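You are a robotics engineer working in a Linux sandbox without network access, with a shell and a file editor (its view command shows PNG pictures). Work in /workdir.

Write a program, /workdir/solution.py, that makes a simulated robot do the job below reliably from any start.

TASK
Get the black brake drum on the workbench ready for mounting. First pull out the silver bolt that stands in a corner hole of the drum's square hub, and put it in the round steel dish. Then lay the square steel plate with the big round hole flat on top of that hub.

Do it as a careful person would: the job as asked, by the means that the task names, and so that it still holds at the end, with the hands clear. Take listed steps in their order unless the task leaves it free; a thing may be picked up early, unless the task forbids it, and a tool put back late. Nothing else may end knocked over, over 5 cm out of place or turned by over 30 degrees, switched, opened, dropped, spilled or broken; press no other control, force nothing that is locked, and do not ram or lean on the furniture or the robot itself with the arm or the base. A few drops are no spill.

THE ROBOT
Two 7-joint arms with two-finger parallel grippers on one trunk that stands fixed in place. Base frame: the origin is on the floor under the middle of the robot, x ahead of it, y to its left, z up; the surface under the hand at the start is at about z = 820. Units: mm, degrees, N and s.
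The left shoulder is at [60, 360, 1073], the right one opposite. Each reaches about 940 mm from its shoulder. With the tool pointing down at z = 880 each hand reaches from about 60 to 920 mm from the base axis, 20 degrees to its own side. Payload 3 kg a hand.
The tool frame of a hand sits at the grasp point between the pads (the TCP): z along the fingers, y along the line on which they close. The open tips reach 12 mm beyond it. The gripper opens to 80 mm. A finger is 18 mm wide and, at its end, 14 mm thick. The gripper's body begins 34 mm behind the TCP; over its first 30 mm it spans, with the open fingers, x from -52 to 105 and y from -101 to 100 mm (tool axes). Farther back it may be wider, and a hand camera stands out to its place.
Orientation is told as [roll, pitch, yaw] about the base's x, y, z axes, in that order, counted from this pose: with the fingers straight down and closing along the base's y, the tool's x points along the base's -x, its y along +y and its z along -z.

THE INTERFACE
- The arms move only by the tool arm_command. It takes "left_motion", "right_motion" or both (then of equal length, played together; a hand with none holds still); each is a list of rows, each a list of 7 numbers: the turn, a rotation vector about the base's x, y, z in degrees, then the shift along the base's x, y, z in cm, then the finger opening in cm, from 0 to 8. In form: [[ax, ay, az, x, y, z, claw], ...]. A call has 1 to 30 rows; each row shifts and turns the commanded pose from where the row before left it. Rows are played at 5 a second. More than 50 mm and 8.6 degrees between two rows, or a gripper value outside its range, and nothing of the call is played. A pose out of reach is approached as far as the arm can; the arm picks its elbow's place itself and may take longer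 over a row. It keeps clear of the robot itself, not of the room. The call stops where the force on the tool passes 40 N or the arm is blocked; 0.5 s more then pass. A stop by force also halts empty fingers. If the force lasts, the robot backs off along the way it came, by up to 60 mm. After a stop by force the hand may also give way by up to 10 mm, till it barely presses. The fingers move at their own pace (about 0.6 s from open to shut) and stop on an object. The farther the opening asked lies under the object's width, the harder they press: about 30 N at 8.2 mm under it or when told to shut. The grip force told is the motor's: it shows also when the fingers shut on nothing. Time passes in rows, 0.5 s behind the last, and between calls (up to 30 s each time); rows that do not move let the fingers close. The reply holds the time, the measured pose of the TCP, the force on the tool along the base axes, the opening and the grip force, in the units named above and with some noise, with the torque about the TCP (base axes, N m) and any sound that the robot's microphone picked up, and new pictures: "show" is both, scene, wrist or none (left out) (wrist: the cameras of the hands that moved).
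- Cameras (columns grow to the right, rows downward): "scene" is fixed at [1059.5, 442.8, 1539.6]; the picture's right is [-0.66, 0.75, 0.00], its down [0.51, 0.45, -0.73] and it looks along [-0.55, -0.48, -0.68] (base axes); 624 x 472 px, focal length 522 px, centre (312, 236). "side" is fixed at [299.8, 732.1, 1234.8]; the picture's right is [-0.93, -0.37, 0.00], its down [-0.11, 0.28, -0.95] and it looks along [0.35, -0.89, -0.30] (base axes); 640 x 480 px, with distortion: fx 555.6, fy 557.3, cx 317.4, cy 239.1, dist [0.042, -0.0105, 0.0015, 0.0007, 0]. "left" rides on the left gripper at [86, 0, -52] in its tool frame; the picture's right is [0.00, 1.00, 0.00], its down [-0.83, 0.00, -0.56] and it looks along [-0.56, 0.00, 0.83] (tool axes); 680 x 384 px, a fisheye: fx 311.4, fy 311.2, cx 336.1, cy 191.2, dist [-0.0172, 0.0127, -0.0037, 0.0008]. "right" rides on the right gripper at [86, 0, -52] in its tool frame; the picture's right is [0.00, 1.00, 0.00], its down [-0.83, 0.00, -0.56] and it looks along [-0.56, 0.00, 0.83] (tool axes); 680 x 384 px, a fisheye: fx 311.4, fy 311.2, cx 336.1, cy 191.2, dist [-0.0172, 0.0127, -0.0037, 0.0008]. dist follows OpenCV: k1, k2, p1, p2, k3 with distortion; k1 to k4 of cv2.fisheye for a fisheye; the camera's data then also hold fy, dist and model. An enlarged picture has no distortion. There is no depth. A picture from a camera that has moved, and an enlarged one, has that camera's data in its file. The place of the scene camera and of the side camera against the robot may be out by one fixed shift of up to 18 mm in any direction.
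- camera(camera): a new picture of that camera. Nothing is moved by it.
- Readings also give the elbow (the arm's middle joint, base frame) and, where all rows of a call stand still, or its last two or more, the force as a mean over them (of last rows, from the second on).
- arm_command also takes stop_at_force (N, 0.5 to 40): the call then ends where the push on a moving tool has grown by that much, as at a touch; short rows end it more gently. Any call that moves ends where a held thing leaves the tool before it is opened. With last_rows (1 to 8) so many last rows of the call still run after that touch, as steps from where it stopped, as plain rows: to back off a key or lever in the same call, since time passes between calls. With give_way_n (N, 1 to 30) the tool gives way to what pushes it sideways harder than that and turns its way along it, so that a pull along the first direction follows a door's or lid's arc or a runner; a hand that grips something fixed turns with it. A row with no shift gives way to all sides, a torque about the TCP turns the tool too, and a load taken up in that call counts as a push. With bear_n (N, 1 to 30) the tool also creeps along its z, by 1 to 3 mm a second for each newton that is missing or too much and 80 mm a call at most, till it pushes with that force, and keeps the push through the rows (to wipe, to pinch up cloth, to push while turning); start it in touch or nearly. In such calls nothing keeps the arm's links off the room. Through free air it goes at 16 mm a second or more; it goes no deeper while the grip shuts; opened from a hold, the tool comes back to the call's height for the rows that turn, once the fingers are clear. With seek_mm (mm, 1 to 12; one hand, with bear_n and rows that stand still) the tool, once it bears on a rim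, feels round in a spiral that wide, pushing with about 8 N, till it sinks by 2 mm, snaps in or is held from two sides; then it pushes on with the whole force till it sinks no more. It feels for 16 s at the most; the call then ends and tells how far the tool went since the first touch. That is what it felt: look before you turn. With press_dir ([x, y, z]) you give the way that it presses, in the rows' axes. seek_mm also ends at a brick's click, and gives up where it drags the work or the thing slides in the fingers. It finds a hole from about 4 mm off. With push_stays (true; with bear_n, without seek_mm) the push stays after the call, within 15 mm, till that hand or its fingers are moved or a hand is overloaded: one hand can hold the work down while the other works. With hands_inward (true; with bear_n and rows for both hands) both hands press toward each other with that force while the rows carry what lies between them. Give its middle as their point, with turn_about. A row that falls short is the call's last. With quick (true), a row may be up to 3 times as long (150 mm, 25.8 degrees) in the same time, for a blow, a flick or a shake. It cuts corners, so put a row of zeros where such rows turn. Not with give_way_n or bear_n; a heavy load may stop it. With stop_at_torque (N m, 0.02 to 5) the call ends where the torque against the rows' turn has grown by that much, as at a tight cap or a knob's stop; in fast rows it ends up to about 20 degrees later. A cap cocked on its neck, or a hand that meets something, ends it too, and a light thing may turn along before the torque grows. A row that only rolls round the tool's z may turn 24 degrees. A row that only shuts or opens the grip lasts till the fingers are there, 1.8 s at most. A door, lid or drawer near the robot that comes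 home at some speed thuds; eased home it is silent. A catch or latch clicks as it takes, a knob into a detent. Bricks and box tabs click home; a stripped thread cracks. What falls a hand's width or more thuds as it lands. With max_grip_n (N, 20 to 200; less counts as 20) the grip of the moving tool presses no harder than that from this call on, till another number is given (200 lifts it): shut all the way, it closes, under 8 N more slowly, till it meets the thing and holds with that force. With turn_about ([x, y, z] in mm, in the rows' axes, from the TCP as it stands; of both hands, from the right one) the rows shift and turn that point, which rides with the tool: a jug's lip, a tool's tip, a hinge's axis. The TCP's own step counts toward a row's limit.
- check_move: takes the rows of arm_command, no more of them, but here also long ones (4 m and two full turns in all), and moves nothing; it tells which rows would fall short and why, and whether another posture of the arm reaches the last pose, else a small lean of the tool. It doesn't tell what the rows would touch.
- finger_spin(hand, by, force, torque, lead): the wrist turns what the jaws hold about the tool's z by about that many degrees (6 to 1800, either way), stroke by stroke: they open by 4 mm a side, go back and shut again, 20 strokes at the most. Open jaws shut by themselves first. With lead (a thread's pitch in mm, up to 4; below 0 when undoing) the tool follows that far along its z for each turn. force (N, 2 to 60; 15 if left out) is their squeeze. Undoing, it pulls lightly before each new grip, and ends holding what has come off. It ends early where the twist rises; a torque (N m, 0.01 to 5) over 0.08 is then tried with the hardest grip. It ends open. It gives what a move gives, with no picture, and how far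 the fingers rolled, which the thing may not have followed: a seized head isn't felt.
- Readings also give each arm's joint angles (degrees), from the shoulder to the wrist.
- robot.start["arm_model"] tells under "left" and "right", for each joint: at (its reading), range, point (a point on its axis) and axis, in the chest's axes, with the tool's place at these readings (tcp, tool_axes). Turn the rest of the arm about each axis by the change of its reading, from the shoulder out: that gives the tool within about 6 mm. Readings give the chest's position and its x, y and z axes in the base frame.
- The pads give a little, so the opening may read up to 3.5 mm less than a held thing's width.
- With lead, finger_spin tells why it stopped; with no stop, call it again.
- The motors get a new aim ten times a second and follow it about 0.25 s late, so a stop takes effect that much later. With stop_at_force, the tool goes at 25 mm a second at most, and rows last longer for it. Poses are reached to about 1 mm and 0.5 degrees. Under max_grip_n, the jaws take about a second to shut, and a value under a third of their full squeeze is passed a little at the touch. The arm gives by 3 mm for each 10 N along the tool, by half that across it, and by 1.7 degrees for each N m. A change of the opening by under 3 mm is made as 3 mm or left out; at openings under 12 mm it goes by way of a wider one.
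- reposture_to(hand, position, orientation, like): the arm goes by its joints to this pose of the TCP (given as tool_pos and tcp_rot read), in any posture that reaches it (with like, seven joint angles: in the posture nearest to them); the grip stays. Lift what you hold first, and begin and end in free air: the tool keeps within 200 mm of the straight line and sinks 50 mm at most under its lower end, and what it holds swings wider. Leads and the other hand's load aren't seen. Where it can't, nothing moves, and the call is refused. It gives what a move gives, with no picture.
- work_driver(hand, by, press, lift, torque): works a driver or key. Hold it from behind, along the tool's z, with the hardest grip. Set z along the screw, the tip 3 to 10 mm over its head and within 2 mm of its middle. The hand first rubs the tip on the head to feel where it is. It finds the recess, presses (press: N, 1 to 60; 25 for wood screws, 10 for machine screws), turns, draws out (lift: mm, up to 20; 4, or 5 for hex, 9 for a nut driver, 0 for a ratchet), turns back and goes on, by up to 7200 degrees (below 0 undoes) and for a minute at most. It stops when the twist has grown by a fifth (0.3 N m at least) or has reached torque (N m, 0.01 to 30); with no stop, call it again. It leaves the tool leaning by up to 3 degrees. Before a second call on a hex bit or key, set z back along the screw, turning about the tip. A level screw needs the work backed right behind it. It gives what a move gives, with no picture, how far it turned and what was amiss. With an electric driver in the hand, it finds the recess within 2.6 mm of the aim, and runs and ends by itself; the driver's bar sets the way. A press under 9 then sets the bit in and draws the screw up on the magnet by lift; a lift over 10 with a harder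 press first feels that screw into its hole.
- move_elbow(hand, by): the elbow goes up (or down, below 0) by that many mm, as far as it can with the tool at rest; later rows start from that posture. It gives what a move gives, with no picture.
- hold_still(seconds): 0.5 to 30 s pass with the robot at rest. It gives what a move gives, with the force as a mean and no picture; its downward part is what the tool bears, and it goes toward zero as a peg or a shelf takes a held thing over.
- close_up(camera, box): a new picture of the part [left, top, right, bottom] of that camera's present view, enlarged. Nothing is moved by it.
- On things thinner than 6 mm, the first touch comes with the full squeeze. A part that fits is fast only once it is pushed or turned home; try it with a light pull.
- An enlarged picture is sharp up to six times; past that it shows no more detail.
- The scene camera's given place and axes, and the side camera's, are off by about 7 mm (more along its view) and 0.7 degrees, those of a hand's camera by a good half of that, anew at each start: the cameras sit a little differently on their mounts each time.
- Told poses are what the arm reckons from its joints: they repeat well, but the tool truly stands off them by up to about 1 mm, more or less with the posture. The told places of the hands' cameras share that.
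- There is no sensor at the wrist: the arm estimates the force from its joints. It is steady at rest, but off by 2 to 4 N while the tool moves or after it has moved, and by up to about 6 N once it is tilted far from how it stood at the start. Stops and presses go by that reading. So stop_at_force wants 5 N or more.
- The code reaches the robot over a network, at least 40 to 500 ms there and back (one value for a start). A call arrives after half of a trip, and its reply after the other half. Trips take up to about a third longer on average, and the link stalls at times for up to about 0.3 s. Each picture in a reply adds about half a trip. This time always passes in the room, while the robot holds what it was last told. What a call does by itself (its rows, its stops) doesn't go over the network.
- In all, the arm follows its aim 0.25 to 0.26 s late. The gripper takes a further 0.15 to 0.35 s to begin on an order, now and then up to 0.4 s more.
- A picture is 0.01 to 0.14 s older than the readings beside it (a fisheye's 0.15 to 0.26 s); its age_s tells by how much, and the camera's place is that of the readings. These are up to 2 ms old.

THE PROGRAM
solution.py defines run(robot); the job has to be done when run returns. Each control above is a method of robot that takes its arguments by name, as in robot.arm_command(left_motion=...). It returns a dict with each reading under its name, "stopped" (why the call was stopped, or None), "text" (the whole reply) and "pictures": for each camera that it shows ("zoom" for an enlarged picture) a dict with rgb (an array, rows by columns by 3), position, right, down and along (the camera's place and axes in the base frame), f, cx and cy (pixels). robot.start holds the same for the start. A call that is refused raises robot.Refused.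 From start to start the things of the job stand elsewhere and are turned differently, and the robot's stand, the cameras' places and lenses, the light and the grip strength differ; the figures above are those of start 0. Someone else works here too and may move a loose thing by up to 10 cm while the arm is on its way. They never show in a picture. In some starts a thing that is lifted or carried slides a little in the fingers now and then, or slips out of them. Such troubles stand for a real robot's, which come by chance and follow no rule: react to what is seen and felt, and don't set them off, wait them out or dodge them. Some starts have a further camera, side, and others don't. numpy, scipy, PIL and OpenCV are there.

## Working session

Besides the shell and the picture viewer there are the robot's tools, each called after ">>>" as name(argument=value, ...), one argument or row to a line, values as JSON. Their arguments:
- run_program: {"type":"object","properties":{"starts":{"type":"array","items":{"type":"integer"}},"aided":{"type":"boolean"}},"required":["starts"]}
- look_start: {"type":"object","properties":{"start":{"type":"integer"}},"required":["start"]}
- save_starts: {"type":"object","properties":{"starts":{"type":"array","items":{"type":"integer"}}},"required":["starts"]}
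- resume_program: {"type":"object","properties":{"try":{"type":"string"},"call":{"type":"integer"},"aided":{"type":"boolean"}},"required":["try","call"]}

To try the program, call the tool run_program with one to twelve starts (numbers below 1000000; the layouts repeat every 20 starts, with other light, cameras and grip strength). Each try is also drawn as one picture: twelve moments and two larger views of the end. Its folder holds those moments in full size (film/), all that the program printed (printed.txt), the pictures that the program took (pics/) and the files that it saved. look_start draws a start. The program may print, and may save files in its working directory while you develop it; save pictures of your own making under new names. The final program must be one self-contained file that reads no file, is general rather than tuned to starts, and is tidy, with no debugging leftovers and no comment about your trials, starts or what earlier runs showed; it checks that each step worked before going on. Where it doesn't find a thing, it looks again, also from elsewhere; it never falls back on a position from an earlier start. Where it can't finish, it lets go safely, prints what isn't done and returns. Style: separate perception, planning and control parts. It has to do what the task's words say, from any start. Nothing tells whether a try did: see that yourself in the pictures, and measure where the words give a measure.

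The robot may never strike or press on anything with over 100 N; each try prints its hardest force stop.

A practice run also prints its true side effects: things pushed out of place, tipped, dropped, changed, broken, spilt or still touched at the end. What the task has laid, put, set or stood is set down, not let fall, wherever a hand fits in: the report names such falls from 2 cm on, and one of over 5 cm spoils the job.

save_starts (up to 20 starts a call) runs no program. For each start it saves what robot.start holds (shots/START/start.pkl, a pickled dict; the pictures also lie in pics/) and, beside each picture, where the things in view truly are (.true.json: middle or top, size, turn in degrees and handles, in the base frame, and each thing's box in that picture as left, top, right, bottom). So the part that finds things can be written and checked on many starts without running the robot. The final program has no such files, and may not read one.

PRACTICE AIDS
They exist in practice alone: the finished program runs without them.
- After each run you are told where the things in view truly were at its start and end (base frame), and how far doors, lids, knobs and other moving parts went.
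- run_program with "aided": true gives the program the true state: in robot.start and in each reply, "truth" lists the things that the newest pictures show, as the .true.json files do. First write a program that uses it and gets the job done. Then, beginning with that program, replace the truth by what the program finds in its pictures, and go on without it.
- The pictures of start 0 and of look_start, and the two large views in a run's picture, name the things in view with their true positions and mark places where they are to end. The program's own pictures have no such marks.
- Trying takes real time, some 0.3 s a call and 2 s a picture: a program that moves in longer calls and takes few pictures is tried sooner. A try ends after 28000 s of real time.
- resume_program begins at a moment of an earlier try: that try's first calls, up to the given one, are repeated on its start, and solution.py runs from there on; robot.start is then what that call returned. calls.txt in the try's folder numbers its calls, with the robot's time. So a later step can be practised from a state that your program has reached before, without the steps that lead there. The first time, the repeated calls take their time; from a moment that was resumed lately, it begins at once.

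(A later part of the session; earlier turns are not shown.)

>>> run_program(
  starts=[13,15,17,18,20,32],
  aided=true,
)

```text
start 13: the program ran to its end; ended at 387 s after 253 calls; force stops 0; side effects: none; picture: runs/016_start13/film.png
truly, at the start (base frame, mm): silver flange bolt middle [555.0, 7.0, 939.0], turned -123.0 degrees; steel parts dish middle [567.0, -311.0, 841.0], turned 35.0 degrees; steel setting plate middle [758.0, 256.0, 825.0], turned 90.0 degrees; right brake drum middle [604.0, 14.0, 888.0], turned -123.0 degrees; washer middle [580.0, -274.0, 835.0], turned 30.0 degrees; nut middle [561.0, -301.0, 838.0], turned 100.0 degrees; nut middle [597.0, -323.0, 838.0], turned 70.0 degrees; washer middle [529.0, -301.0, 835.0], turned 30.0 degrees; nut middle [555.0, -341.0, 838.0], turned 40.0 degrees; crumpled paper ball middle [706.0, -497.0, 846.0], turned -135.0 degrees
truly, at the end (base frame, mm): silver flange bolt middle [555.0, 7.0, 939.0], turned -124.0 degrees; steel parts dish middle [567.0, -311.0, 841.0], turned 35.0 degrees; steel setting plate middle [758.0, 256.0, 825.0], turned 90.0 degrees; right brake drum middle [604.0, 14.0, 888.0], turned -123.0 degrees
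[33 49s] Trouble: the bolt's head was not felt where it was seen.
[64 96s] Trouble: the bolt's head was not felt where it was seen.
[95 143s] Trouble: the bolt's head was not felt where it was seen.
[126 191s] Trouble: the bolt's head was not felt where it was seen.
[157 238s] Trouble: the bolt's head was not felt where it was seen.
[188 285s] Trouble: the bolt's head was not felt where it was seen.
[219 333s] Trouble: the bolt's head was not felt where it was seen.
[250 380s] Trouble: the bolt's head was not felt where it was seen.
[251 382s] Not done: the bolt is not in the dish.
[251 382s] Not done: the plate does not lie flat on the hub.

start 15: the program ran to its end; ended at 406 s after 253 calls; force stops 0; side effects: none; picture: runs/016_start15/film.png
truly, at the start (base frame, mm): silver flange bolt middle [741.0, -143.0, 939.0], turned -131.0 degrees; steel parts dish middle [401.0, -35.0, 841.0], turned 2.0 degrees; steel setting plate middle [918.0, 337.0, 825.0], turned -152.0 degrees; right brake drum middle [791.0, -143.0, 888.0], turned -131.0 degrees; nut middle [420.0, -61.0, 838.0], turned 37.0 degrees; nut middle [375.0, -53.0, 838.0], turned 7.0 degrees; nut middle [402.0, -23.0, 838.0], turned 67.0 degrees; washer middle [432.0, -10.0, 835.0], turned -3.0 degrees; washer middle [374.0, -5.0, 835.0], turned -3.0 degrees; crumpled paper ball middle [671.0, -461.0, 846.0], turned -135.0 degrees
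truly, at the end (base frame, mm): silver flange bolt middle [742.0, -143.0, 939.0], turned -131.0 degrees; steel parts dish middle [401.0, -35.0, 841.0], turned 2.0 degrees; steel setting plate middle [918.0, 337.0, 825.0], turned -152.0 degrees; right brake drum middle [791.0, -143.0, 888.0], turned -131.0 degrees
[33 52s] Trouble: the bolt's head was not felt where it was seen.
[64 102s] Trouble: the bolt's head was not felt where it was seen.
[95 151s] Trouble: the bolt's head was not felt where it was seen.
[126 200s] Trouble: the bolt's head was not felt where it was seen.
[157 250s] Trouble: the bolt's head was not felt where it was seen.
[188 299s] Trouble: the bolt's head was not felt where it was seen.
[219 348s] Trouble: the bolt's head was not felt where it was seen.
[250 398s] Trouble: the bolt's head was not felt where it was seen.
[251 401s] Not done: the bolt is not in the dish.
[251 401s] Not done: the plate does not lie flat on the hub.

start 17: the program ran to its end; ended at 368 s after 253 calls; force stops 0; side effects: none; picture: runs/016_start17/film.png
truly, at the start (base frame, mm): silver flange bolt middle [526.0, 434.0, 939.0], turned 99.0 degrees; steel parts dish middle [444.0, 72.0, 841.0], turned -44.0 degrees; steel setting plate middle [333.0, 736.0, 825.0], turned -166.0 degrees; right brake drum middle [495.0, 396.0, 888.0], turned 99.0 degrees; washer middle [483.0, 66.0, 835.0], turned -49.0 degrees; sponge middle [560.0, 630.0, 836.0]; nut middle [453.0, 80.0, 838.0], turned 21.0 degrees; nut middle [438.0, 40.0, 838.0], turned -9.0 degrees; washer middle [447.0, 111.0, 835.0], turned -49.0 degrees; nut middle [413.0, 78.0, 838.0], turned -39.0 degrees; crumpled paper ball middle [801.0, 98.0, 846.0], turned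 -90.0 degrees; yellow flange bolt middle [612.0, 765.0, 840.0], turned 21.0 degrees
truly, at the end (base frame, mm): silver flange bolt middle [526.0, 434.0, 939.0], turned 99.0 degrees; steel parts dish middle [444.0, 72.0, 841.0], turned -44.0 degrees; steel setting plate middle [333.0, 736.0, 825.0], turned -166.0 degrees; right brake drum middle [495.0, 396.0, 888.0], turned 99.0 degrees
[33 44s] Trouble: the bolt's head was not felt where it was seen.
[64 89s] Trouble: the bolt's head was not felt where it was seen.
[95 133s] Trouble: the bolt's head was not felt where it was seen.
[126 178s] Trouble: the bolt's head was not felt where it was seen.
[157 224s] Trouble: the bolt's head was not felt where it was seen.
[188 268s] Trouble: the bolt's head was not felt where it was seen.
[219 314s] Trouble: the bolt's head was not felt where it was seen.
[250 359s] Trouble: the bolt's head was not felt where it was seen.
[251 362s] Not done: the bolt is not in the dish.
[251 362s] Not done: the plate does not lie flat on the hub.

start 18: the program ran to its end; ended at 481 s after 253 calls; force stops 0; side effects: none; picture: runs/016_start18/film.png
truly, at the start (base frame, mm): silver flange bolt middle [810.0, -191.0, 939.0], turned 163.0 degrees; steel parts dish middle [489.0, 60.0, 841.0], turned 29.0 degrees; steel setting plate middle [835.0, 247.0, 825.0], turned 113.0 degrees; right brake drum middle [830.0, -236.0, 888.0], turned 163.0 degrees; washer middle [506.0, 96.0, 835.0], turned 24.0 degrees; nut middle [484.0, 71.0, 838.0], turned 94.0 degrees; washer middle [452.0, 75.0, 835.0], turned 24.0 degrees; nut middle [517.0, 45.0, 838.0], turned 64.0 degrees; crumpled paper ball middle [671.0, -461.0, 846.0], turned -135.0 degrees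; nut middle [474.0, 32.0, 838.0], turned 34.0 degrees
truly, at the end (base frame, mm): silver flange bolt middle [810.0, -191.0, 939.0], turned 163.0 degrees; steel parts dish middle [489.0, 60.0, 841.0], turned 29.0 degrees; steel setting plate middle [835.0, 247.0, 825.0], turned 113.0 degrees; right brake drum middle [830.0, -236.0, 888.0], turned 163.0 degrees
[33 61s] Trouble: the bolt's head was not felt where it was seen.
[64 119s] Trouble: the bolt's head was not felt where it was seen.
[95 178s] Trouble: the bolt's head was not felt where it was seen.
[126 237s] Trouble: the bolt's head was not felt where it was seen.
[157 295s] Trouble: the bolt's head was not felt where it was seen.
[188 354s] Trouble: the bolt's head was not felt where it was seen.
[219 413s] Trouble: the bolt's head was not felt where it was seen.
[250 472s] Trouble: the bolt's head was not felt where it was seen.
[251 475s] Not done: the bolt is not in the dish.
[251 475s] Not done: the plate does not lie flat on the hub.

start 20: the program ran to its end; ended at 374 s after 223 calls; force stops 0; side effects: none; picture: runs/016_start20/film.png
truly, at the start (base frame, mm): silver flange bolt middle [743.0, 17.0, 939.0], turned -135.0 degrees; steel parts dish middle [587.0, -179.0, 841.0], turned -91.0 degrees; steel setting plate middle [706.0, 215.0, 825.0], turned -34.0 degrees; right brake drum middle [792.0, 14.0, 888.0], turned -135.0 degrees; nut middle [560.0, -197.0, 838.0], turned -56.0 degrees; nut middle [599.0, -181.0, 838.0], turned -26.0 degrees; nut middle [570.0, -153.0, 838.0], turned -86.0 degrees; washer middle [610.0, -212.0, 835.0], turned -96.0 degrees; washer middle [618.0, -154.0, 835.0], turned -96.0 degrees
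truly, at the end (base frame, mm): silver flange bolt middle [561.0, -176.0, 842.0], turned 51.0 degrees; steel parts dish middle [587.0, -180.0, 841.0], turned -91.0 degrees; steel setting plate middle [793.0, 15.0, 947.0], turned -142.0 degrees; right brake drum middle [792.0, 14.0, 888.0], turned -135.0 degrees
[31 48s] Trouble: the bolt's head was not felt where it was seen.
[60 96s] Trouble: the bolt's head was not felt where it was seen.
[89 142s] Trouble: the bolt's head was not felt where it was seen.
[118 190s] Trouble: the bolt's head was not felt where it was seen.
[176 290s] new area 778.75
[195 321s] mount left 8
[211 352s] tips over boss 1.2 sunk 0.0 w 26.0
[221 368s] plate on hub 0.94 [-0.5  1.8  2.1] 0.2 -6.5

start 32: the program ran to its end; ended at 373 s after 253 calls; force stops 0; side effects: none; picture: runs/016_start32/film.png
truly, at the start (base frame, mm): silver flange bolt middle [697.0, -85.0, 939.0], turned -166.0 degrees; steel parts dish middle [451.0, -344.0, 841.0], turned 99.0 degrees; steel setting plate middle [559.0, 365.0, 825.0], turned 43.0 degrees; right brake drum middle [738.0, -113.0, 888.0], turned -166.0 degrees; sponge middle [710.0, 230.0, 836.0]; nut middle [475.0, -322.0, 838.0], turned 134.0 degrees; nut middle [473.0, -368.0, 838.0], turned 104.0 degrees; nut middle [439.0, -345.0, 838.0], turned 164.0 degrees; washer middle [423.0, -316.0, 835.0], turned 94.0 degrees
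truly, at the end (base frame, mm): silver flange bolt middle [697.0, -85.0, 939.0], turned -166.0 degrees; steel parts dish middle [451.0, -344.0, 841.0], turned 99.0 degrees; steel setting plate middle [559.0, 365.0, 825.0], turned 43.0 degrees; right brake drum middle [738.0, -113.0, 888.0], turned -166.0 degrees; washer middle [425.0, -374.0, 835.0], turned 94.0 degrees; nut middle [439.0, -345.0, 838.0], turned 164.0 degrees; nut middle [473.0, -368.0, 838.0], turned 104.0 degrees; washer middle [423.0, -316.0, 835.0], turned 94.0 degrees; nut middle [475.0, -322.0, 838.0], turned 134.0 degrees
[33 47s] Trouble: the bolt's head was not felt where it was seen.
[64 94s] Trouble: the bolt's head was not felt where it was seen.
[95 139s] Trouble: the bolt's head was not felt where it was seen.
[126 185s] Trouble: the bolt's head was not felt where it was seen.
[157 230s] Trouble: the bolt's head was not felt where it was seen.
[188 276s] Trouble: the bolt's head was not felt where it was seen.
[219 321s] Trouble: the bolt's head was not felt where it was seen.
[250 367s] Trouble: the bolt's head was not felt where it was seen.
[251 369s] Not done: the bolt is not in the dish.
[251 369s] Not done: the plate does not lie flat on the hub.
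```

```bash
cd /workdir && wc -l src/*.py && cat src/a_head.py src/b1_see.py
```

```text
  148 src/a_head.py
  170 src/b1_see.py
  194 src/b2_fit.py
   78 src/b3_bolt.py
  422 src/c_plan.py
  139 src/d_ctl.py
  511 src/e_job.py
  108 src/x_aided.py
   28 src/x_dev.py
   41 src/x_drop.py
  115 src/x_pull.py
   17 src/x_survey.py
 1971 total
"""Get the brake drum ready: move the silver bolt from its hub to the dish, then lay the plate on the hub.

The plate is wider than the jaws open, so it is carried by spreading both fingers inside its big hole.
Parts of this file: geometry, perception, planning, control, and the job that ties them together.
Lengths are in mm, angles in degrees and forces in N; places are in the base frame.
"""
import itertools
from dataclasses import dataclass, field, replace
from functools import cached_property, lru_cache

import cv2
import numpy as np
from scipy import fft, ndimage
from scipy.linalg import block_diag
from scipy.optimize import least_squares
from scipy.spatial.transform import Rotation

# ======================================================================================
# Geometry
# ======================================================================================

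BENCH_Z = 820.0                     # as told; refined by touch

# Sizes of the parts. Heights count from the surface that a part stands on.
CORNER_HOLES = np.array([[32.0, 36.0], [-32.0, 36.0], [-32.0, -36.0], [32.0, -36.0]])
DRUM_RADIUS, DRUM_RIM, DRUM_FITTINGS = 124.3, 94.5, 120.0
HUB_HALF, HUB_TOP = (45.3, 49.3), 122.0
BOSS_RADIUS, BOSS_TOP = 22.4, 137.0
BOLT_TOP, BOLT_LENGTH, BOLT_HEAD, FLANGE_RADIUS = 140.0, 41.0, 9.0, 10.5
BOLT_RINGS = np.array([(along, 4.8) for along in np.linspace(-20.5, 9.0, 11)]     # from its middle, and radius
                      + [(9.5, FLANGE_RADIUS), (11.3, FLANGE_RADIUS)] + [(along, 8.2) for along in (14.5, 17.5, 20.5)])
PLATE_HALF, PLATE_THICK, PLATE_RADIUS, BORE_RADIUS = (52.0, 56.0), 10.0, 72.0, 23.5
DISH_RADIUS, DISH_RIM, DISH_FLOOR_RADIUS, DISH_FLOOR = 73.0, 42.0, 61.0, 14.0
CLUTTER_TOP = 55.0                  # small things that lie about on the bench

# The hand, in its tool frame.
TIP_LENGTH, FINGER_HALF_WIDTH, FINGER_THICK = 12.0, 9.0, 14.0
TOOL_DOWN = np.diag([-1.0, 1.0, -1.0])
UP = np.array([0.0, 0.0, 1.0])
SIDES = ("left", "right")


class Trouble(Exception):
    """A step did not work; the text says what was noticed."""


def turn(axis, degrees):
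    return Rotation.from_euler(axis, degrees, degrees=True).as_matrix()


def heading(degrees):
    return np.array([np.cos(np.radians(degrees)), np.sin(np.radians(degrees)), 0.0])


def bearing(vector):
    return float(np.degrees(np.arctan2(vector[1], vector[0])))


def wrap(angle, period=360.0):
    return (angle + period / 2) % period - period / 2


def span(a, b):
    """Level distance between two points, or between rows of points."""
    return np.linalg.norm(np.asarray(a)[..., :2] - np.asarray(b)[..., :2], axis=-1)


@dataclass(frozen=True)
class Pose:
    """A pose of the tool. It leans only about the line on which the fingers close, so the pads stay upright.

    The yaw is not wrapped, which keeps track of the wrist's winding. A positive tilt raises the camera.
    """
    pos: np.ndarray
    yaw: float
    tilt: float = 0.0

    @property
    def axes(self):
        return turn("yz", [self.tilt, self.yaw]) @ TOOL_DOWN

    @property
    def tip_drop(self):
        """How far the lowest corner of the finger tips lies under the TCP."""
        tilt = np.radians(self.tilt)
        return TIP_LENGTH * np.cos(tilt) + FINGER_HALF_WIDTH * abs(np.sin(tilt))

    def to_base(self, points):
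        return self.pos + np.asarray(points) @ self.axes.T

    def shifted(self, shift):
        return replace(self, pos=self.pos + shift)

    def raised(self, height):
        return self.shifted(UP * height)

    def at_height(self, z):
        return self.raised(z - self.pos[2])

    def swung(self, centre, degrees):
        """This pose turned about the upright line through a point."""
        return Pose(centre + turn("z", degrees) @ (self.pos - centre), self.yaw + degrees, self.tilt)

    def towards(self, other, share):
        return Pose(self.pos + (other.pos - self.pos) * share, self.yaw + (other.yaw - self.yaw) * share,
                    self.tilt + (other.tilt - self.tilt) * share)


@dataclass(frozen=True)
class Place:
    """Where a part is: the middle of its underside, its axes, and how well a picture bears that out (0 to 1)."""
    pos: np.ndarray
    axes: np.ndarray = field(default_factory=lambda: np.eye(3))
    score: float = 0.0

    @property
    def yaw(self):
        return bearing(self.axes[:, 0])

    @property
    def lean(self):
        return float(np.degrees(np.arccos(np.clip(self.axes[2, 2], -1, 1))))

    def to_base(self, points):
        return self.pos + np.asarray(points) @ self.axes.T

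    def to_own(self, points):
        return (np.asarray(points) - self.pos) @ self.axes

    def above(self, height):
        return self.to_base(UP * height)

    def turned(self, degrees):
        return replace(self, axes=turn("z", degrees) @ self.axes)

    def laid_at(self, z):
        """This place, brought upright onto a surface at that height."""
        return Place(np.append(self.pos[:2], z), turn("z", self.yaw), self.score)

    def seen_from(self, frame):
        """This place in the frame of a tool pose or of another place."""
        return replace(self, pos=(self.pos - frame.pos) @ frame.axes, axes=frame.axes.T @ self.axes)

    def carried_by(self, frame):
        """The reverse of seen_from."""
        return replace(self, pos=frame.to_base(self.pos), axes=frame.axes @ self.axes)


# ======================================================================================
# Perception
# ======================================================================================

@dataclass(frozen=True)
class View:
    """A picture, with the place of its camera. The axes are the picture's right, its down and the line of sight."""
    picture: dict
    tone: np.ndarray
    pos: np.ndarray
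    axes: np.ndarray

    @classmethod
    def of(cls, picture):
        grey = picture["rgb"].astype(np.float32).mean(axis=2)
        axes = Rotation.from_matrix(np.column_stack([picture[key] for key in ("right", "down", "along")]))
        return cls(picture, cv2.GaussianBlur(np.log(grey + 14), (0, 0), 0.6), np.array(picture["position"], float),
                   axes.as_matrix())

    def remounted(self, mount):
        """The view with its camera shifted and turned in its own frame; mount holds the shift and the turn."""
        spin = Rotation.from_rotvec(mount[3:], degrees=True).as_matrix()
        return replace(self, pos=self.pos + self.axes @ mount[:3], axes=self.axes @ spin)

    def without(self, points):
        """The view with the region blanked out that the points enclose: what a held thing hides."""
        tone = self.tone.copy()
        cv2.fillConvexPoly(tone, cv2.convexHull(np.rint(self.project(points)).astype(np.int32)), np.nan)
        return replace(self, tone=tone)

    def project(self, points):
        x, y, z = np.moveaxis((np.asarray(points) - self.pos) @ self.axes, -1, 0)
        lens = self.picture
        if lens.get("model") == "fisheye":
            radius = np.hypot(x, y) + 1e-9
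            angle = np.arctan2(radius, z)
            scale = angle * np.polyval([*lens["dist"][::-1], 1], np.minimum(angle, 1.5) ** 2) / radius
            u, v = x * scale, y * scale
        else:
            u, v = (np.clip(part / np.maximum(z, 1e-3), -2, 2) for part in (x, y))
            if "dist" in lens:
                k1, k2, p1, p2, k3 = lens["dist"]
                r2 = u * u + v * v
                scale = np.polyval([k3, k2, k1, 1], r2)
                u, v = (u * scale + 2 * p1 * u * v + p2 * (r2 + 2 * u * u),
                        v * scale + 2 * p2 * u * v + p1 * (r2 + 2 * v * v))
        return np.stack([lens["cx"] + lens["f"] * u, lens["cy"] + lens.get("fy", lens["f"]) * v], axis=-1)

    def sample(self, points, image=None):
        """The tones (or the values of another image) at a grid of points; NaN outside the picture."""
        pixels = self.project(points).astype(np.float32)
        return cv2.remap(self.tone if image is None else image, pixels[..., 0], pixels[..., 1], cv2.INTER_LINEAR,
                         borderValue=(np.nan,) * 3)


@dataclass(frozen=True)
class Outline:
    """Points on level edges of a part, in its own frame. Where `signed`, the normal points from dark to bright."""
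    points: np.ndarray
    normals: np.ndarray
    signed: np.ndarray
    weights: np.ndarray

    def __add__(self, other):
        return Outline(*(np.concatenate(pair) for pair in zip(vars(self).values(), vars(other).values())))

    def __getitem__(self, chosen):
        return Outline(*(values[chosen] for values in vars(self).values()))


def edge(points, normals, height, inside, weight):
    """A closed edge with outward normals. inside: 1 if it is brighter there, -1 if darker, 0 if either may be."""
    count = len(points)
    return Outline(np.column_stack([points, np.full(count, height)]),
                   np.column_stack([normals, np.zeros(count)]) * (-inside or 1),
                   np.full(count, bool(inside)), np.full(count, weight / count))


def circle(radius, height, inside=0, weight=1.0, centre=(0, 0)):
    angles = np.linspace(0, 2 * np.pi, int(np.clip(radius * 1.6, 14, 90)), endpoint=False)
    normals = np.column_stack([np.cos(angles), np.sin(angles)])
    return edge(centre + radius * normals, normals, height, inside, weight)


def square(half, height, inside, weight, corner):
    points, normals = [], []
    for sx, sy in itertools.product((1, -1), repeat=2):
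        x, y = half[0] - corner, half[1] - corner
        bend = [(np.cos(a), np.sin(a)) for a in np.radians((20, 45, 70))]
        way = [(1, 0)] * 8 + bend + [(0, 1)] * 8
        steps = (np.arange(8) + 0.5) / 8
        core = [(x, y * s) for s in steps] + [(x, y)] * 3 + [(x * s, y) for s in steps]
        points.append((np.array(core) + corner * np.array(way)) * (sx, sy))
        normals.append(np.array(way) * (sx, sy))
    return edge(np.vstack(points), np.vstack(normals), height, inside, weight)


def corner_holes(radius, height, weight):
    holes = [circle(radius, height, -1, weight / 4, centre) for centre in CORNER_HOLES]
    return sum(holes[1:], holes[0])


@dataclass(frozen=True)
class Part:
    """How a part looks from close by and from afar, and the score that it reaches at least from afar."""
    name: str
    top: float
    outline: Outline
    rough_outline: Outline
    rough_score: float
    yaws: tuple = tuple(np.arange(0.0, 180.0, 3.0))


HUB_EDGES = (corner_holes(5.0, HUB_TOP, 0.35) + square(HUB_HALF, HUB_TOP, 1, 0.4, 14.5)
             + circle(BOSS_RADIUS, BOSS_TOP - 4, 1, 0.25))
PLATE_EDGES = (corner_holes(5.8, PLATE_THICK, 0.4) + square(PLATE_HALF, PLATE_THICK, 0, 0.35, 12.5)
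               + circle(BORE_RADIUS, PLATE_THICK, 0, 0.25))
DISH_EDGES = circle(DISH_RADIUS + 1.2, DISH_RIM, 0, 0.6) + circle(DISH_FLOOR_RADIUS + 2, DISH_FLOOR - 1.5, 0, 0.4)
DRUM_EDGE = circle(DRUM_RADIUS, DRUM_RIM, 0, 0.5)
DRUM = Part("drum", HUB_TOP, HUB_EDGES, HUB_EDGES + DRUM_EDGE, 0.42)
PLATE = Part("plate", PLATE_THICK, PLATE_EDGES, PLATE_EDGES, 0.55)
DISH = Part("dish", DISH_FLOOR, DISH_EDGES, DISH_EDGES, 0.55, (0.0,))
SURE = 0.62                         # the share of an outline that has to fit in a close view


def level_grid(low, high, step):
    """Points of a level grid between two corners, at the height of the first; rows run along x, columns along y."""
    x, y = np.meshgrid(np.arange(low[0], high[0], step), np.arange(low[1], high[1], step), indexing="ij")
    return np.dstack([x, y, np.full(x.shape, low[2])])


def edge_field(view, grid, faint=0.02):
    """The direction of the edge at each point of the grid as a complex number, of length near 1 for a clear edge."""
    tone = cv2.GaussianBlur(view.sample(grid), (0, 0), 0.8)
    along_x, along_y = np.gradient(tone)
    slope = np.nan_to_num(along_x + 1j * along_y)
    return (slope / np.sqrt(abs(slope) ** 2 + faint ** 2)).astype(np.complex64)


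def search(view, outline, low, high, step, yaws=(0.0,), count=1):
    """The best places of an upright part between two corners; the first corner gives the height it stands at."""
    margin = span(outline.points, (0, 0)).max() + 3 * step
    grid = level_grid(np.subtract(low, (margin, margin, 0)), np.add(high, (margin, margin, 0)), step)
    shape = [fft.next_fast_len(size) for size in grid.shape[:2]]
    layers = []
    for height, signed in sorted(set(zip(outline.points[:, 2], outline.signed))):
        edges = edge_field(view, grid + height * UP)
        chosen = (outline.points[:, 2] == height) & (outline.signed == signed)
        edges = edges if signed else ndimage.gaussian_filter(edges ** 2, 1.0)
        layers.append((outline[chosen], 1 if signed else 2, fft.fft2(edges, shape) / outline.weights.sum()))
    scores = []
    for yaw in yaws:
        spectrum, spin = 0, np.exp(1j * np.radians(yaw))
        for part, power, edges in layers:
            cells = (part.points[:, 0] + 1j * part.points[:, 1]) * spin / step
            template = np.zeros(shape, np.complex64)
            np.add.at(template, (np.rint(cells.real).astype(int), np.rint(cells.imag).astype(int)),
                      part.weights * ((part.normals[:, 0] + 1j * part.normals[:, 1]) * spin) ** power)
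            spectrum = spectrum + edges * np.conj(fft.fft2(template))
        scores.append(fft.ifft2(spectrum).real[:grid.shape[0], :grid.shape[1]])
    best, best_yaw = np.max(scores, axis=0), np.take(yaws, np.argmax(scores, axis=0))
    best[np.any((grid < low)[..., :2] | (grid > high)[..., :2], axis=-1)] = -1
    places = []
    for _ in range(count):
        cell = np.unravel_index(np.argmax(best), best.shape)
        places.append(Place(grid[cell], turn("z", best_yaw[cell]), float(best[cell])))
        best[span(grid, grid[cell]) < margin / 2] = -1
    return places
```

```bash
cd /workdir && cat src/b2_fit.py src/b3_bolt.py
```

```text
@dataclass(frozen=True)
class Match:
    """Points of an outline, and the edges that were found for them in a view: a pixel and the way across it."""
    outline: Outline
    pixels: np.ndarray
    across: np.ndarray

    def __getitem__(self, chosen):
        return Match(self.outline[chosen], self.pixels[chosen], self.across[chosen])

    def misses(self, view, place):
        return ((view.project(place.to_base(self.outline.points)) - self.pixels) * self.across).sum(axis=1)


def trace(view, outline, place, within):
    """Looks for the edge of each point of the outline, up to `within` mm to either side of where it should be."""
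    offsets = np.arange(-within - 0.4, within + 0.5, 0.2)
    lines = place.to_base(outline.points[:, None] + offsets[:, None] * outline.normals[:, None])
    pixels = view.project(lines)
    stride = np.linalg.norm(pixels[:, -1] - pixels[:, 0], axis=1) / len(offsets) + 1e-9
    slope = np.nan_to_num(ndimage.gaussian_filter1d(view.sample(lines), 1.5, axis=1, order=1, mode="nearest")) / stride[:, None]
    slope = np.where(outline.signed[:, None], slope, abs(slope))
    peaks = (slope == ndimage.maximum_filter1d(slope, 3, axis=1)) & (slope > 0.015) & (abs(offsets) <= within)
    best = np.argmax(peaks * slope * np.exp(-(offsets / within) ** 2), axis=1)
    found = np.flatnonzero(peaks.any(axis=1))
    points = lines[found, best[found]]
    along = view.project(points + np.cross(UP, outline.normals[found]) @ place.axes.T * 0.5) - view.project(points)
    across = along[:, ::-1] * (1, -1) / np.linalg.norm(along, axis=1, keepdims=True)
    return Match(outline[found], pixels[found, best[found]], across)


def nudged(place, change):
    """The place shifted by change[:3], and turned by the rotation vector change[3:]."""
    return replace(place, pos=place.pos + change[:3],
                   axes=Rotation.from_rotvec(change[3:], degrees=True).as_matrix() @ place.axes)


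def weighed(match, misses, pixel_noise=0.7, worth=12.0):
    """Residuals in which stray edges count for little, and a whole outline as much as `worth` sure points."""
    return np.sign(misses) * np.sqrt(worth * match.outline.weights * np.log1p((misses / pixel_noise) ** 2))


def refine(view, outline, guess, leeway):
    """Fits the outline to the edges in the view. leeway: how far each of the six values of a nudge may be off."""
    change = np.zeros(6)
    for within in (4.0, 3.0, 2.0, 1.4):
        match = trace(view, outline, nudged(guess, change * leeway), within)
        change = least_squares(lambda c: np.append(
            weighed(match, match.misses(view, nudged(guess, c * leeway)), within / 2), c), change, max_nfev=12).x
    place = nudged(guess, change * leeway)
    match = match[abs(match.misses(view, place)) < 1.3]
    shown = outline.weights[np.isfinite(view.sample(place.to_base(outline.points)[None])[0])].sum()
    return replace(place, score=float(match.outline.weights.sum() / max(shown, 0.75 * outline.weights.sum()))), match


def locate(view, outline, near, within, heights=(0.0,), yaws=np.arange(0.0, 180.0, 4.0), lean=0.3):
    """The place of a part up to `within` mm from a point, at about one of the heights over it, and its match."""
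    corner = np.array([within, within, 0.0])
    guess = max((search(view, outline, near + height * UP - corner, near + height * UP + corner, 1.5, yaws)[0]
                 for height in heights), key=lambda place: place.score)
    guesses = [guess, guess.turned(90)] if np.ptp(yaws) > 90 else [guess]
    leeway = np.array([10, 10, 5, lean, lean, 10])
    return max((refine(view, outline, guess, leeway) for guess in guesses), key=lambda fit: fit[0].score)


class Eye:
    """The camera on one hand. It learns how it truly sits from views, from several sides, of parts that stand still.

    Its state holds the camera's mount, and then the x, y and yaw of the part that it saw last.
    """

    def __init__(self):
        self.state = np.zeros(9)
        self.covariance = np.diag([2.5, 2.5, 6.0, 0.3, 0.3, 0.3, 1e3, 1e3, 1e3]) ** 2
        self.trained = False

    def view(self, picture):
        return View.of(picture).remounted(self.state[:6])

    def find(self, picture, part, near, within):
        """The place of an upright part that stands at the height of `near`, or None."""
        heights = (0.0,) if self.trained else (-12.0, -6.0, 0.0, 6.0, 12.0)
        place, match = locate(self.view(picture), part.outline, near, within, heights, part.yaws)
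        if place.score < SURE or abs(place.pos[2] - near[2]) > (5 if self.trained else 22):
            return None
        self.learn(View.of(picture), match, place, near[2])
        return Place(np.append(self.state[6:8], near[2]), turn("z", self.state[8]), place.score)

    def learn(self, view, match, place, z):
        """Takes in a sighting, as a further one of the last part unless that would fit badly."""
        def residuals(state, mean, root):
            part = Place(np.append(state[6:8], z), turn("z", state[8]))
            misses = match.misses(view.remounted(state[:6]), part) * np.sqrt(20 * match.outline.weights)
            return np.append(misses, root @ (state - mean))

        start = np.array([*self.state[:6], *place.pos[:2], place.yaw])
        last = np.append(self.state[:8], place.yaw + wrap(self.state[8] - place.yaw, 180))
        priors = ((start, block_diag(self.covariance[:6, :6], 1e4 * np.eye(3))),
                  (last, self.covariance + np.diag([0] * 6 + [0.2, 0.2, 0.05])))
        anew, again = (least_squares(residuals, start, args=(mean, np.linalg.cholesky(np.linalg.inv(spread)).T))
                       for mean, spread in priors)
        fit = again if again.cost < anew.cost + 8 else anew
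        self.state, self.covariance, self.trained = fit.x, np.linalg.inv(fit.jac.T @ fit.jac), True


def rough_places(view, part, z, count=3):
    """Likely places of a part anywhere on the bench, best first."""
    places = search(view, part.rough_outline, (150, -950, z), (1150, 950, z), 2.5, part.yaws[::2], 12)
    if part is DISH:
        places = [replace(place, score=place.score + glitter(view, place.above(DISH_FLOOR + 8))) for place in places]
    return sorted((place for place in places if place.score > part.rough_score), key=lambda place: -place.score)[:count]


def glitter(view, centre):
    """How much detail, other than plain edges, there is about a point. The shiny dish has a lot, painted rings none."""
    grid = level_grid(centre - (60, 60, 0), centre + (60, 60, 0), 2.0)
    edges = edge_field(view, grid, 0.03)
    detail = ndimage.gaussian_filter(abs(edges) ** 2, 4) - abs(ndimage.gaussian_filter(edges ** 2, 4))
    return float(detail[span(grid, centre) < 50].mean())


def open_holes(view, drum):
    """Tells for each corner hole of the hub whether the view shows it empty: dark, against a lighter rim."""
    def tones(radius, centre):
        return view.sample(drum.to_base(circle(radius, HUB_TOP, centre=centre).points)[None])

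    return np.array([np.percentile(tones(7.5, hole), 25) - np.median(tones(3, hole)) > 0.35 for hole in CORNER_HOLES])


@dataclass(frozen=True)
class Chart:
    """Which cells of a level grid are taken."""
    grid: np.ndarray
    taken: np.ndarray

    @property
    def step(self):
        return self.grid[1, 0, 0] - self.grid[0, 0, 0]

    @cached_property
    def distances(self):
        return ndimage.distance_transform_edt(np.pad(~self.taken, 1))[1:-1, 1:-1] * self.step

    def room(self, points):
        """The distance of points from the nearest taken cell."""
        cells = (np.asarray(points) - self.grid[0, 0])[..., :2] / self.step
        return ndimage.map_coordinates(self.distances, np.moveaxis(cells, -1, 0), order=1)


def dish_chart(view, dish):
    """What lies on the floor of the dish, told by its fine detail from the smooth sheen of the steel."""
    middle = dish.above(DISH_FLOOR + 4)
    grid = level_grid(middle - (70, 70, 0), middle + (70, 70, 0), 0.5)
    tone = view.sample(grid)
    fine = ndimage.gaussian_filter(tone, 1.0) - ndimage.gaussian_filter(tone, 3.5)
    busy = ~(ndimage.gaussian_filter(fine ** 2, 3) < 0.04 ** 2) & (span(grid, middle) < DISH_FLOOR_RADIUS - 5)
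    brush = cv2.getStructuringElement(cv2.MORPH_ELLIPSE, (11, 11))
    things = cv2.morphologyEx(cv2.morphologyEx(np.uint8(busy), cv2.MORPH_CLOSE, brush), cv2.MORPH_OPEN, brush)
    return Chart(grid, (things > 0) | (span(grid, middle) > DISH_FLOOR_RADIUS))


def bench_chart(view, plate):
    """The bare bench: the smooth region round the plate, with its own place. Painted lines are passed over."""
    grid = level_grid((100, -950, plate.pos[2]), (1200, 950), 4.0)
    colours = view.sample(grid, np.log(view.picture["rgb"].astype(np.float32) + 14))
    seen = np.isfinite(colours).all(axis=2)
    colours = ndimage.median_filter(np.nan_to_num(colours), (5, 5, 1))
    tone = colours.mean(axis=2, keepdims=True)
    slopes = ndimage.gaussian_gradient_magnitude(np.dstack([tone, 4 * (colours - tone)]), 0.8, axes=(0, 1))
    regions = ndimage.label(ndimage.binary_opening(seen & (slopes.max(axis=2) < 0.07), iterations=2))[0]
    votes = np.bincount(regions[abs(span(grid, plate.pos) - PLATE_RADIUS - 20) < 10], minlength=2)
    own = span(grid, plate.pos) < PLATE_RADIUS + 12
    return Chart(grid, (regions != 1 + np.argmax(votes[1:])) & ~own)


def sight_held_plate(view, expected):
    """The place of the plate, which is about where expected and may lean, or None."""
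    place, _ = locate(view, PLATE.outline, expected.pos, 9, yaws=expected.yaw + np.arange(-14, 15, 2.0), lean=4.0)
    return place if place.score > 0.5 else None


def has_stayed(view, rim, place):
    """Whether a round part is still at its place, though the view may show only a piece of its rim."""
    corner = np.array([110.0, 110.0, 0.0])
    return span(search(view, rim, place.pos - corner, place.pos + corner, 2.0)[0].pos, place.pos) < 8


def by_label(views, drum):
    """The drum's place, turned so that its white label lies toward its -y. That tells where its fittings stand."""
    spots = drum.to_base([[(x, y, DRUM_RIM) for x in range(-20, 21, 4)] for y in (-80, 80)])
    near, far = np.nan_to_num([view.sample(spots) for view in views]).mean(axis=2).max(axis=0)
    return drum if near > far else drum.turned(180)


def changed_spots(pairs, grid, count=4):
    """The points of the grid, best first, at which pairs of earlier and later views differ by a bolt-sized blob."""
    total = 0
    for before, after in pairs:
        old, new = before.sample(grid), after.sample(grid)
        seen = ndimage.binary_erosion(np.isfinite(old + new), iterations=3)
        old, new = np.nan_to_num(old), np.nan_to_num(new)
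        new -= ndimage.gaussian_filter((new - old) * seen, 15)
        change = np.maximum(new - ndimage.maximum_filter(old, 2), ndimage.minimum_filter(old, 2) - new)
        total += np.clip(change - 0.04, 0, 0.2) * seen
    blobs = ndimage.gaussian_filter(total, 4) - ndimage.gaussian_filter(total, 16)
    spots = []
    for _ in range(count):
        spots.append(grid[np.unravel_index(np.argmax(blobs), blobs.shape)])
        blobs[span(grid, spots[-1]) < 40] = -1
    return spots


BOLT_SURE = 0.25
PATCH, SLANT_STEP, SPIN_STEP = 112, 10.0, 7.5       # width of the patches in which a loose bolt is sought; angles


@lru_cache(maxsize=None)
def bolt_template(slant, spin):
    """The spectrum of the bolt's silhouette, seen that far from side-on and with its head in that direction."""
    steps = fft.fftfreq(PATCH, 1 / PATCH)
    spot = (steps[:, None] + 1j * steps)[..., None] * np.exp(-1j * np.radians(spin))
    along, radius = BOLT_RINGS.T
    depth = radius * np.sin(np.radians(slant)) * np.sqrt(np.maximum(1 - (spot.imag / radius) ** 2, 0))
    reach = np.minimum(radius - abs(spot.imag), depth + 0.3 - abs(spot.real - along * np.cos(np.radians(slant))))
    solid = np.minimum(np.interp(spot.real[..., 0] / np.cos(np.radians(min(slant, 85))), along, radius, -9, -9)
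                       - abs(spot.imag[..., 0]), 9)
    inside = np.clip(np.maximum(reach.max(axis=2), solid) + 0.5, 0, 1)
    slope = sum(way * ndimage.gaussian_filter(inside, 0.7, order, mode="wrap") for way, order in ((1, (1, 0)), (1j, (0, 1))))
    template = slope ** 2 / (abs(slope) + 1e-6)
    return np.conj(fft.fft2(template / np.sqrt(120 * abs(template).sum()))).astype(np.complex64)


def bolt_scorer(view, centre, spots):
    """A function that tells, for a direction of the bolt's axis, how well the view shows its middle at each spot."""
    sight = centre - view.pos
    distance = np.linalg.norm(sight)
    axes = Rotation.align_vectors([sight], [UP])[0].as_matrix()
    edges = edge_field(view, centre + level_grid((-PATCH / 2, -PATCH / 2, 0), (PATCH / 2, PATCH / 2), 1.0) @ axes.T, 0.025)
    spectrum = fft.fft2(edges ** 2)
    local = (spots - view.pos) @ axes
    cells = np.clip(np.rint(local[:, :2] / local[:, 2:] * distance + PATCH / 2).astype(int), 0, PATCH - 1) @ (PATCH, 1)

    @lru_cache(maxsize=None)
    def scores(slant, spin):
        return fft.ifft2(spectrum * bolt_template(slant, spin)).real.ravel()

    def score(direction):
        way = direction @ axes
        slant = np.degrees(np.arcsin(min(abs(way[2]), 1)))
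        return scores(SLANT_STEP * round(slant / SLANT_STEP), SPIN_STEP * round(bearing(way) / SPIN_STEP))[cells]

    return score


def fit_bolt(views, centre, within=16.0):
    """The place of the loose bolt's middle, with its z toward the head, that the views bear out best near a point."""
    poses = [(yaw, lean) for lean in range(0, 181, 10)
             for yaw in np.linspace(0, 360, int(40 * np.sin(np.radians(lean))) + 1, endpoint=False)]
    for half, step in ((within, 2.0), (5.0, 1.0)):
        steps = np.arange(-half, half + 0.1, step)
        spots = centre + np.array(np.meshgrid(steps, steps, steps[abs(steps) < 17])).reshape(3, -1).T
        scorers = [bolt_scorer(view, centre, spots) for view in views]
        places = []
        for yaw, lean in poses:
            axes = turn("yz", [lean, yaw])
            scores = sum(score(axes[:, 2]) for score in scorers) / len(views)
            places.append(Place(spots[np.argmax(scores)], axes, float(scores.max())))
        best = max(places, key=lambda place: place.score)
        centre = best.pos
    return best
```

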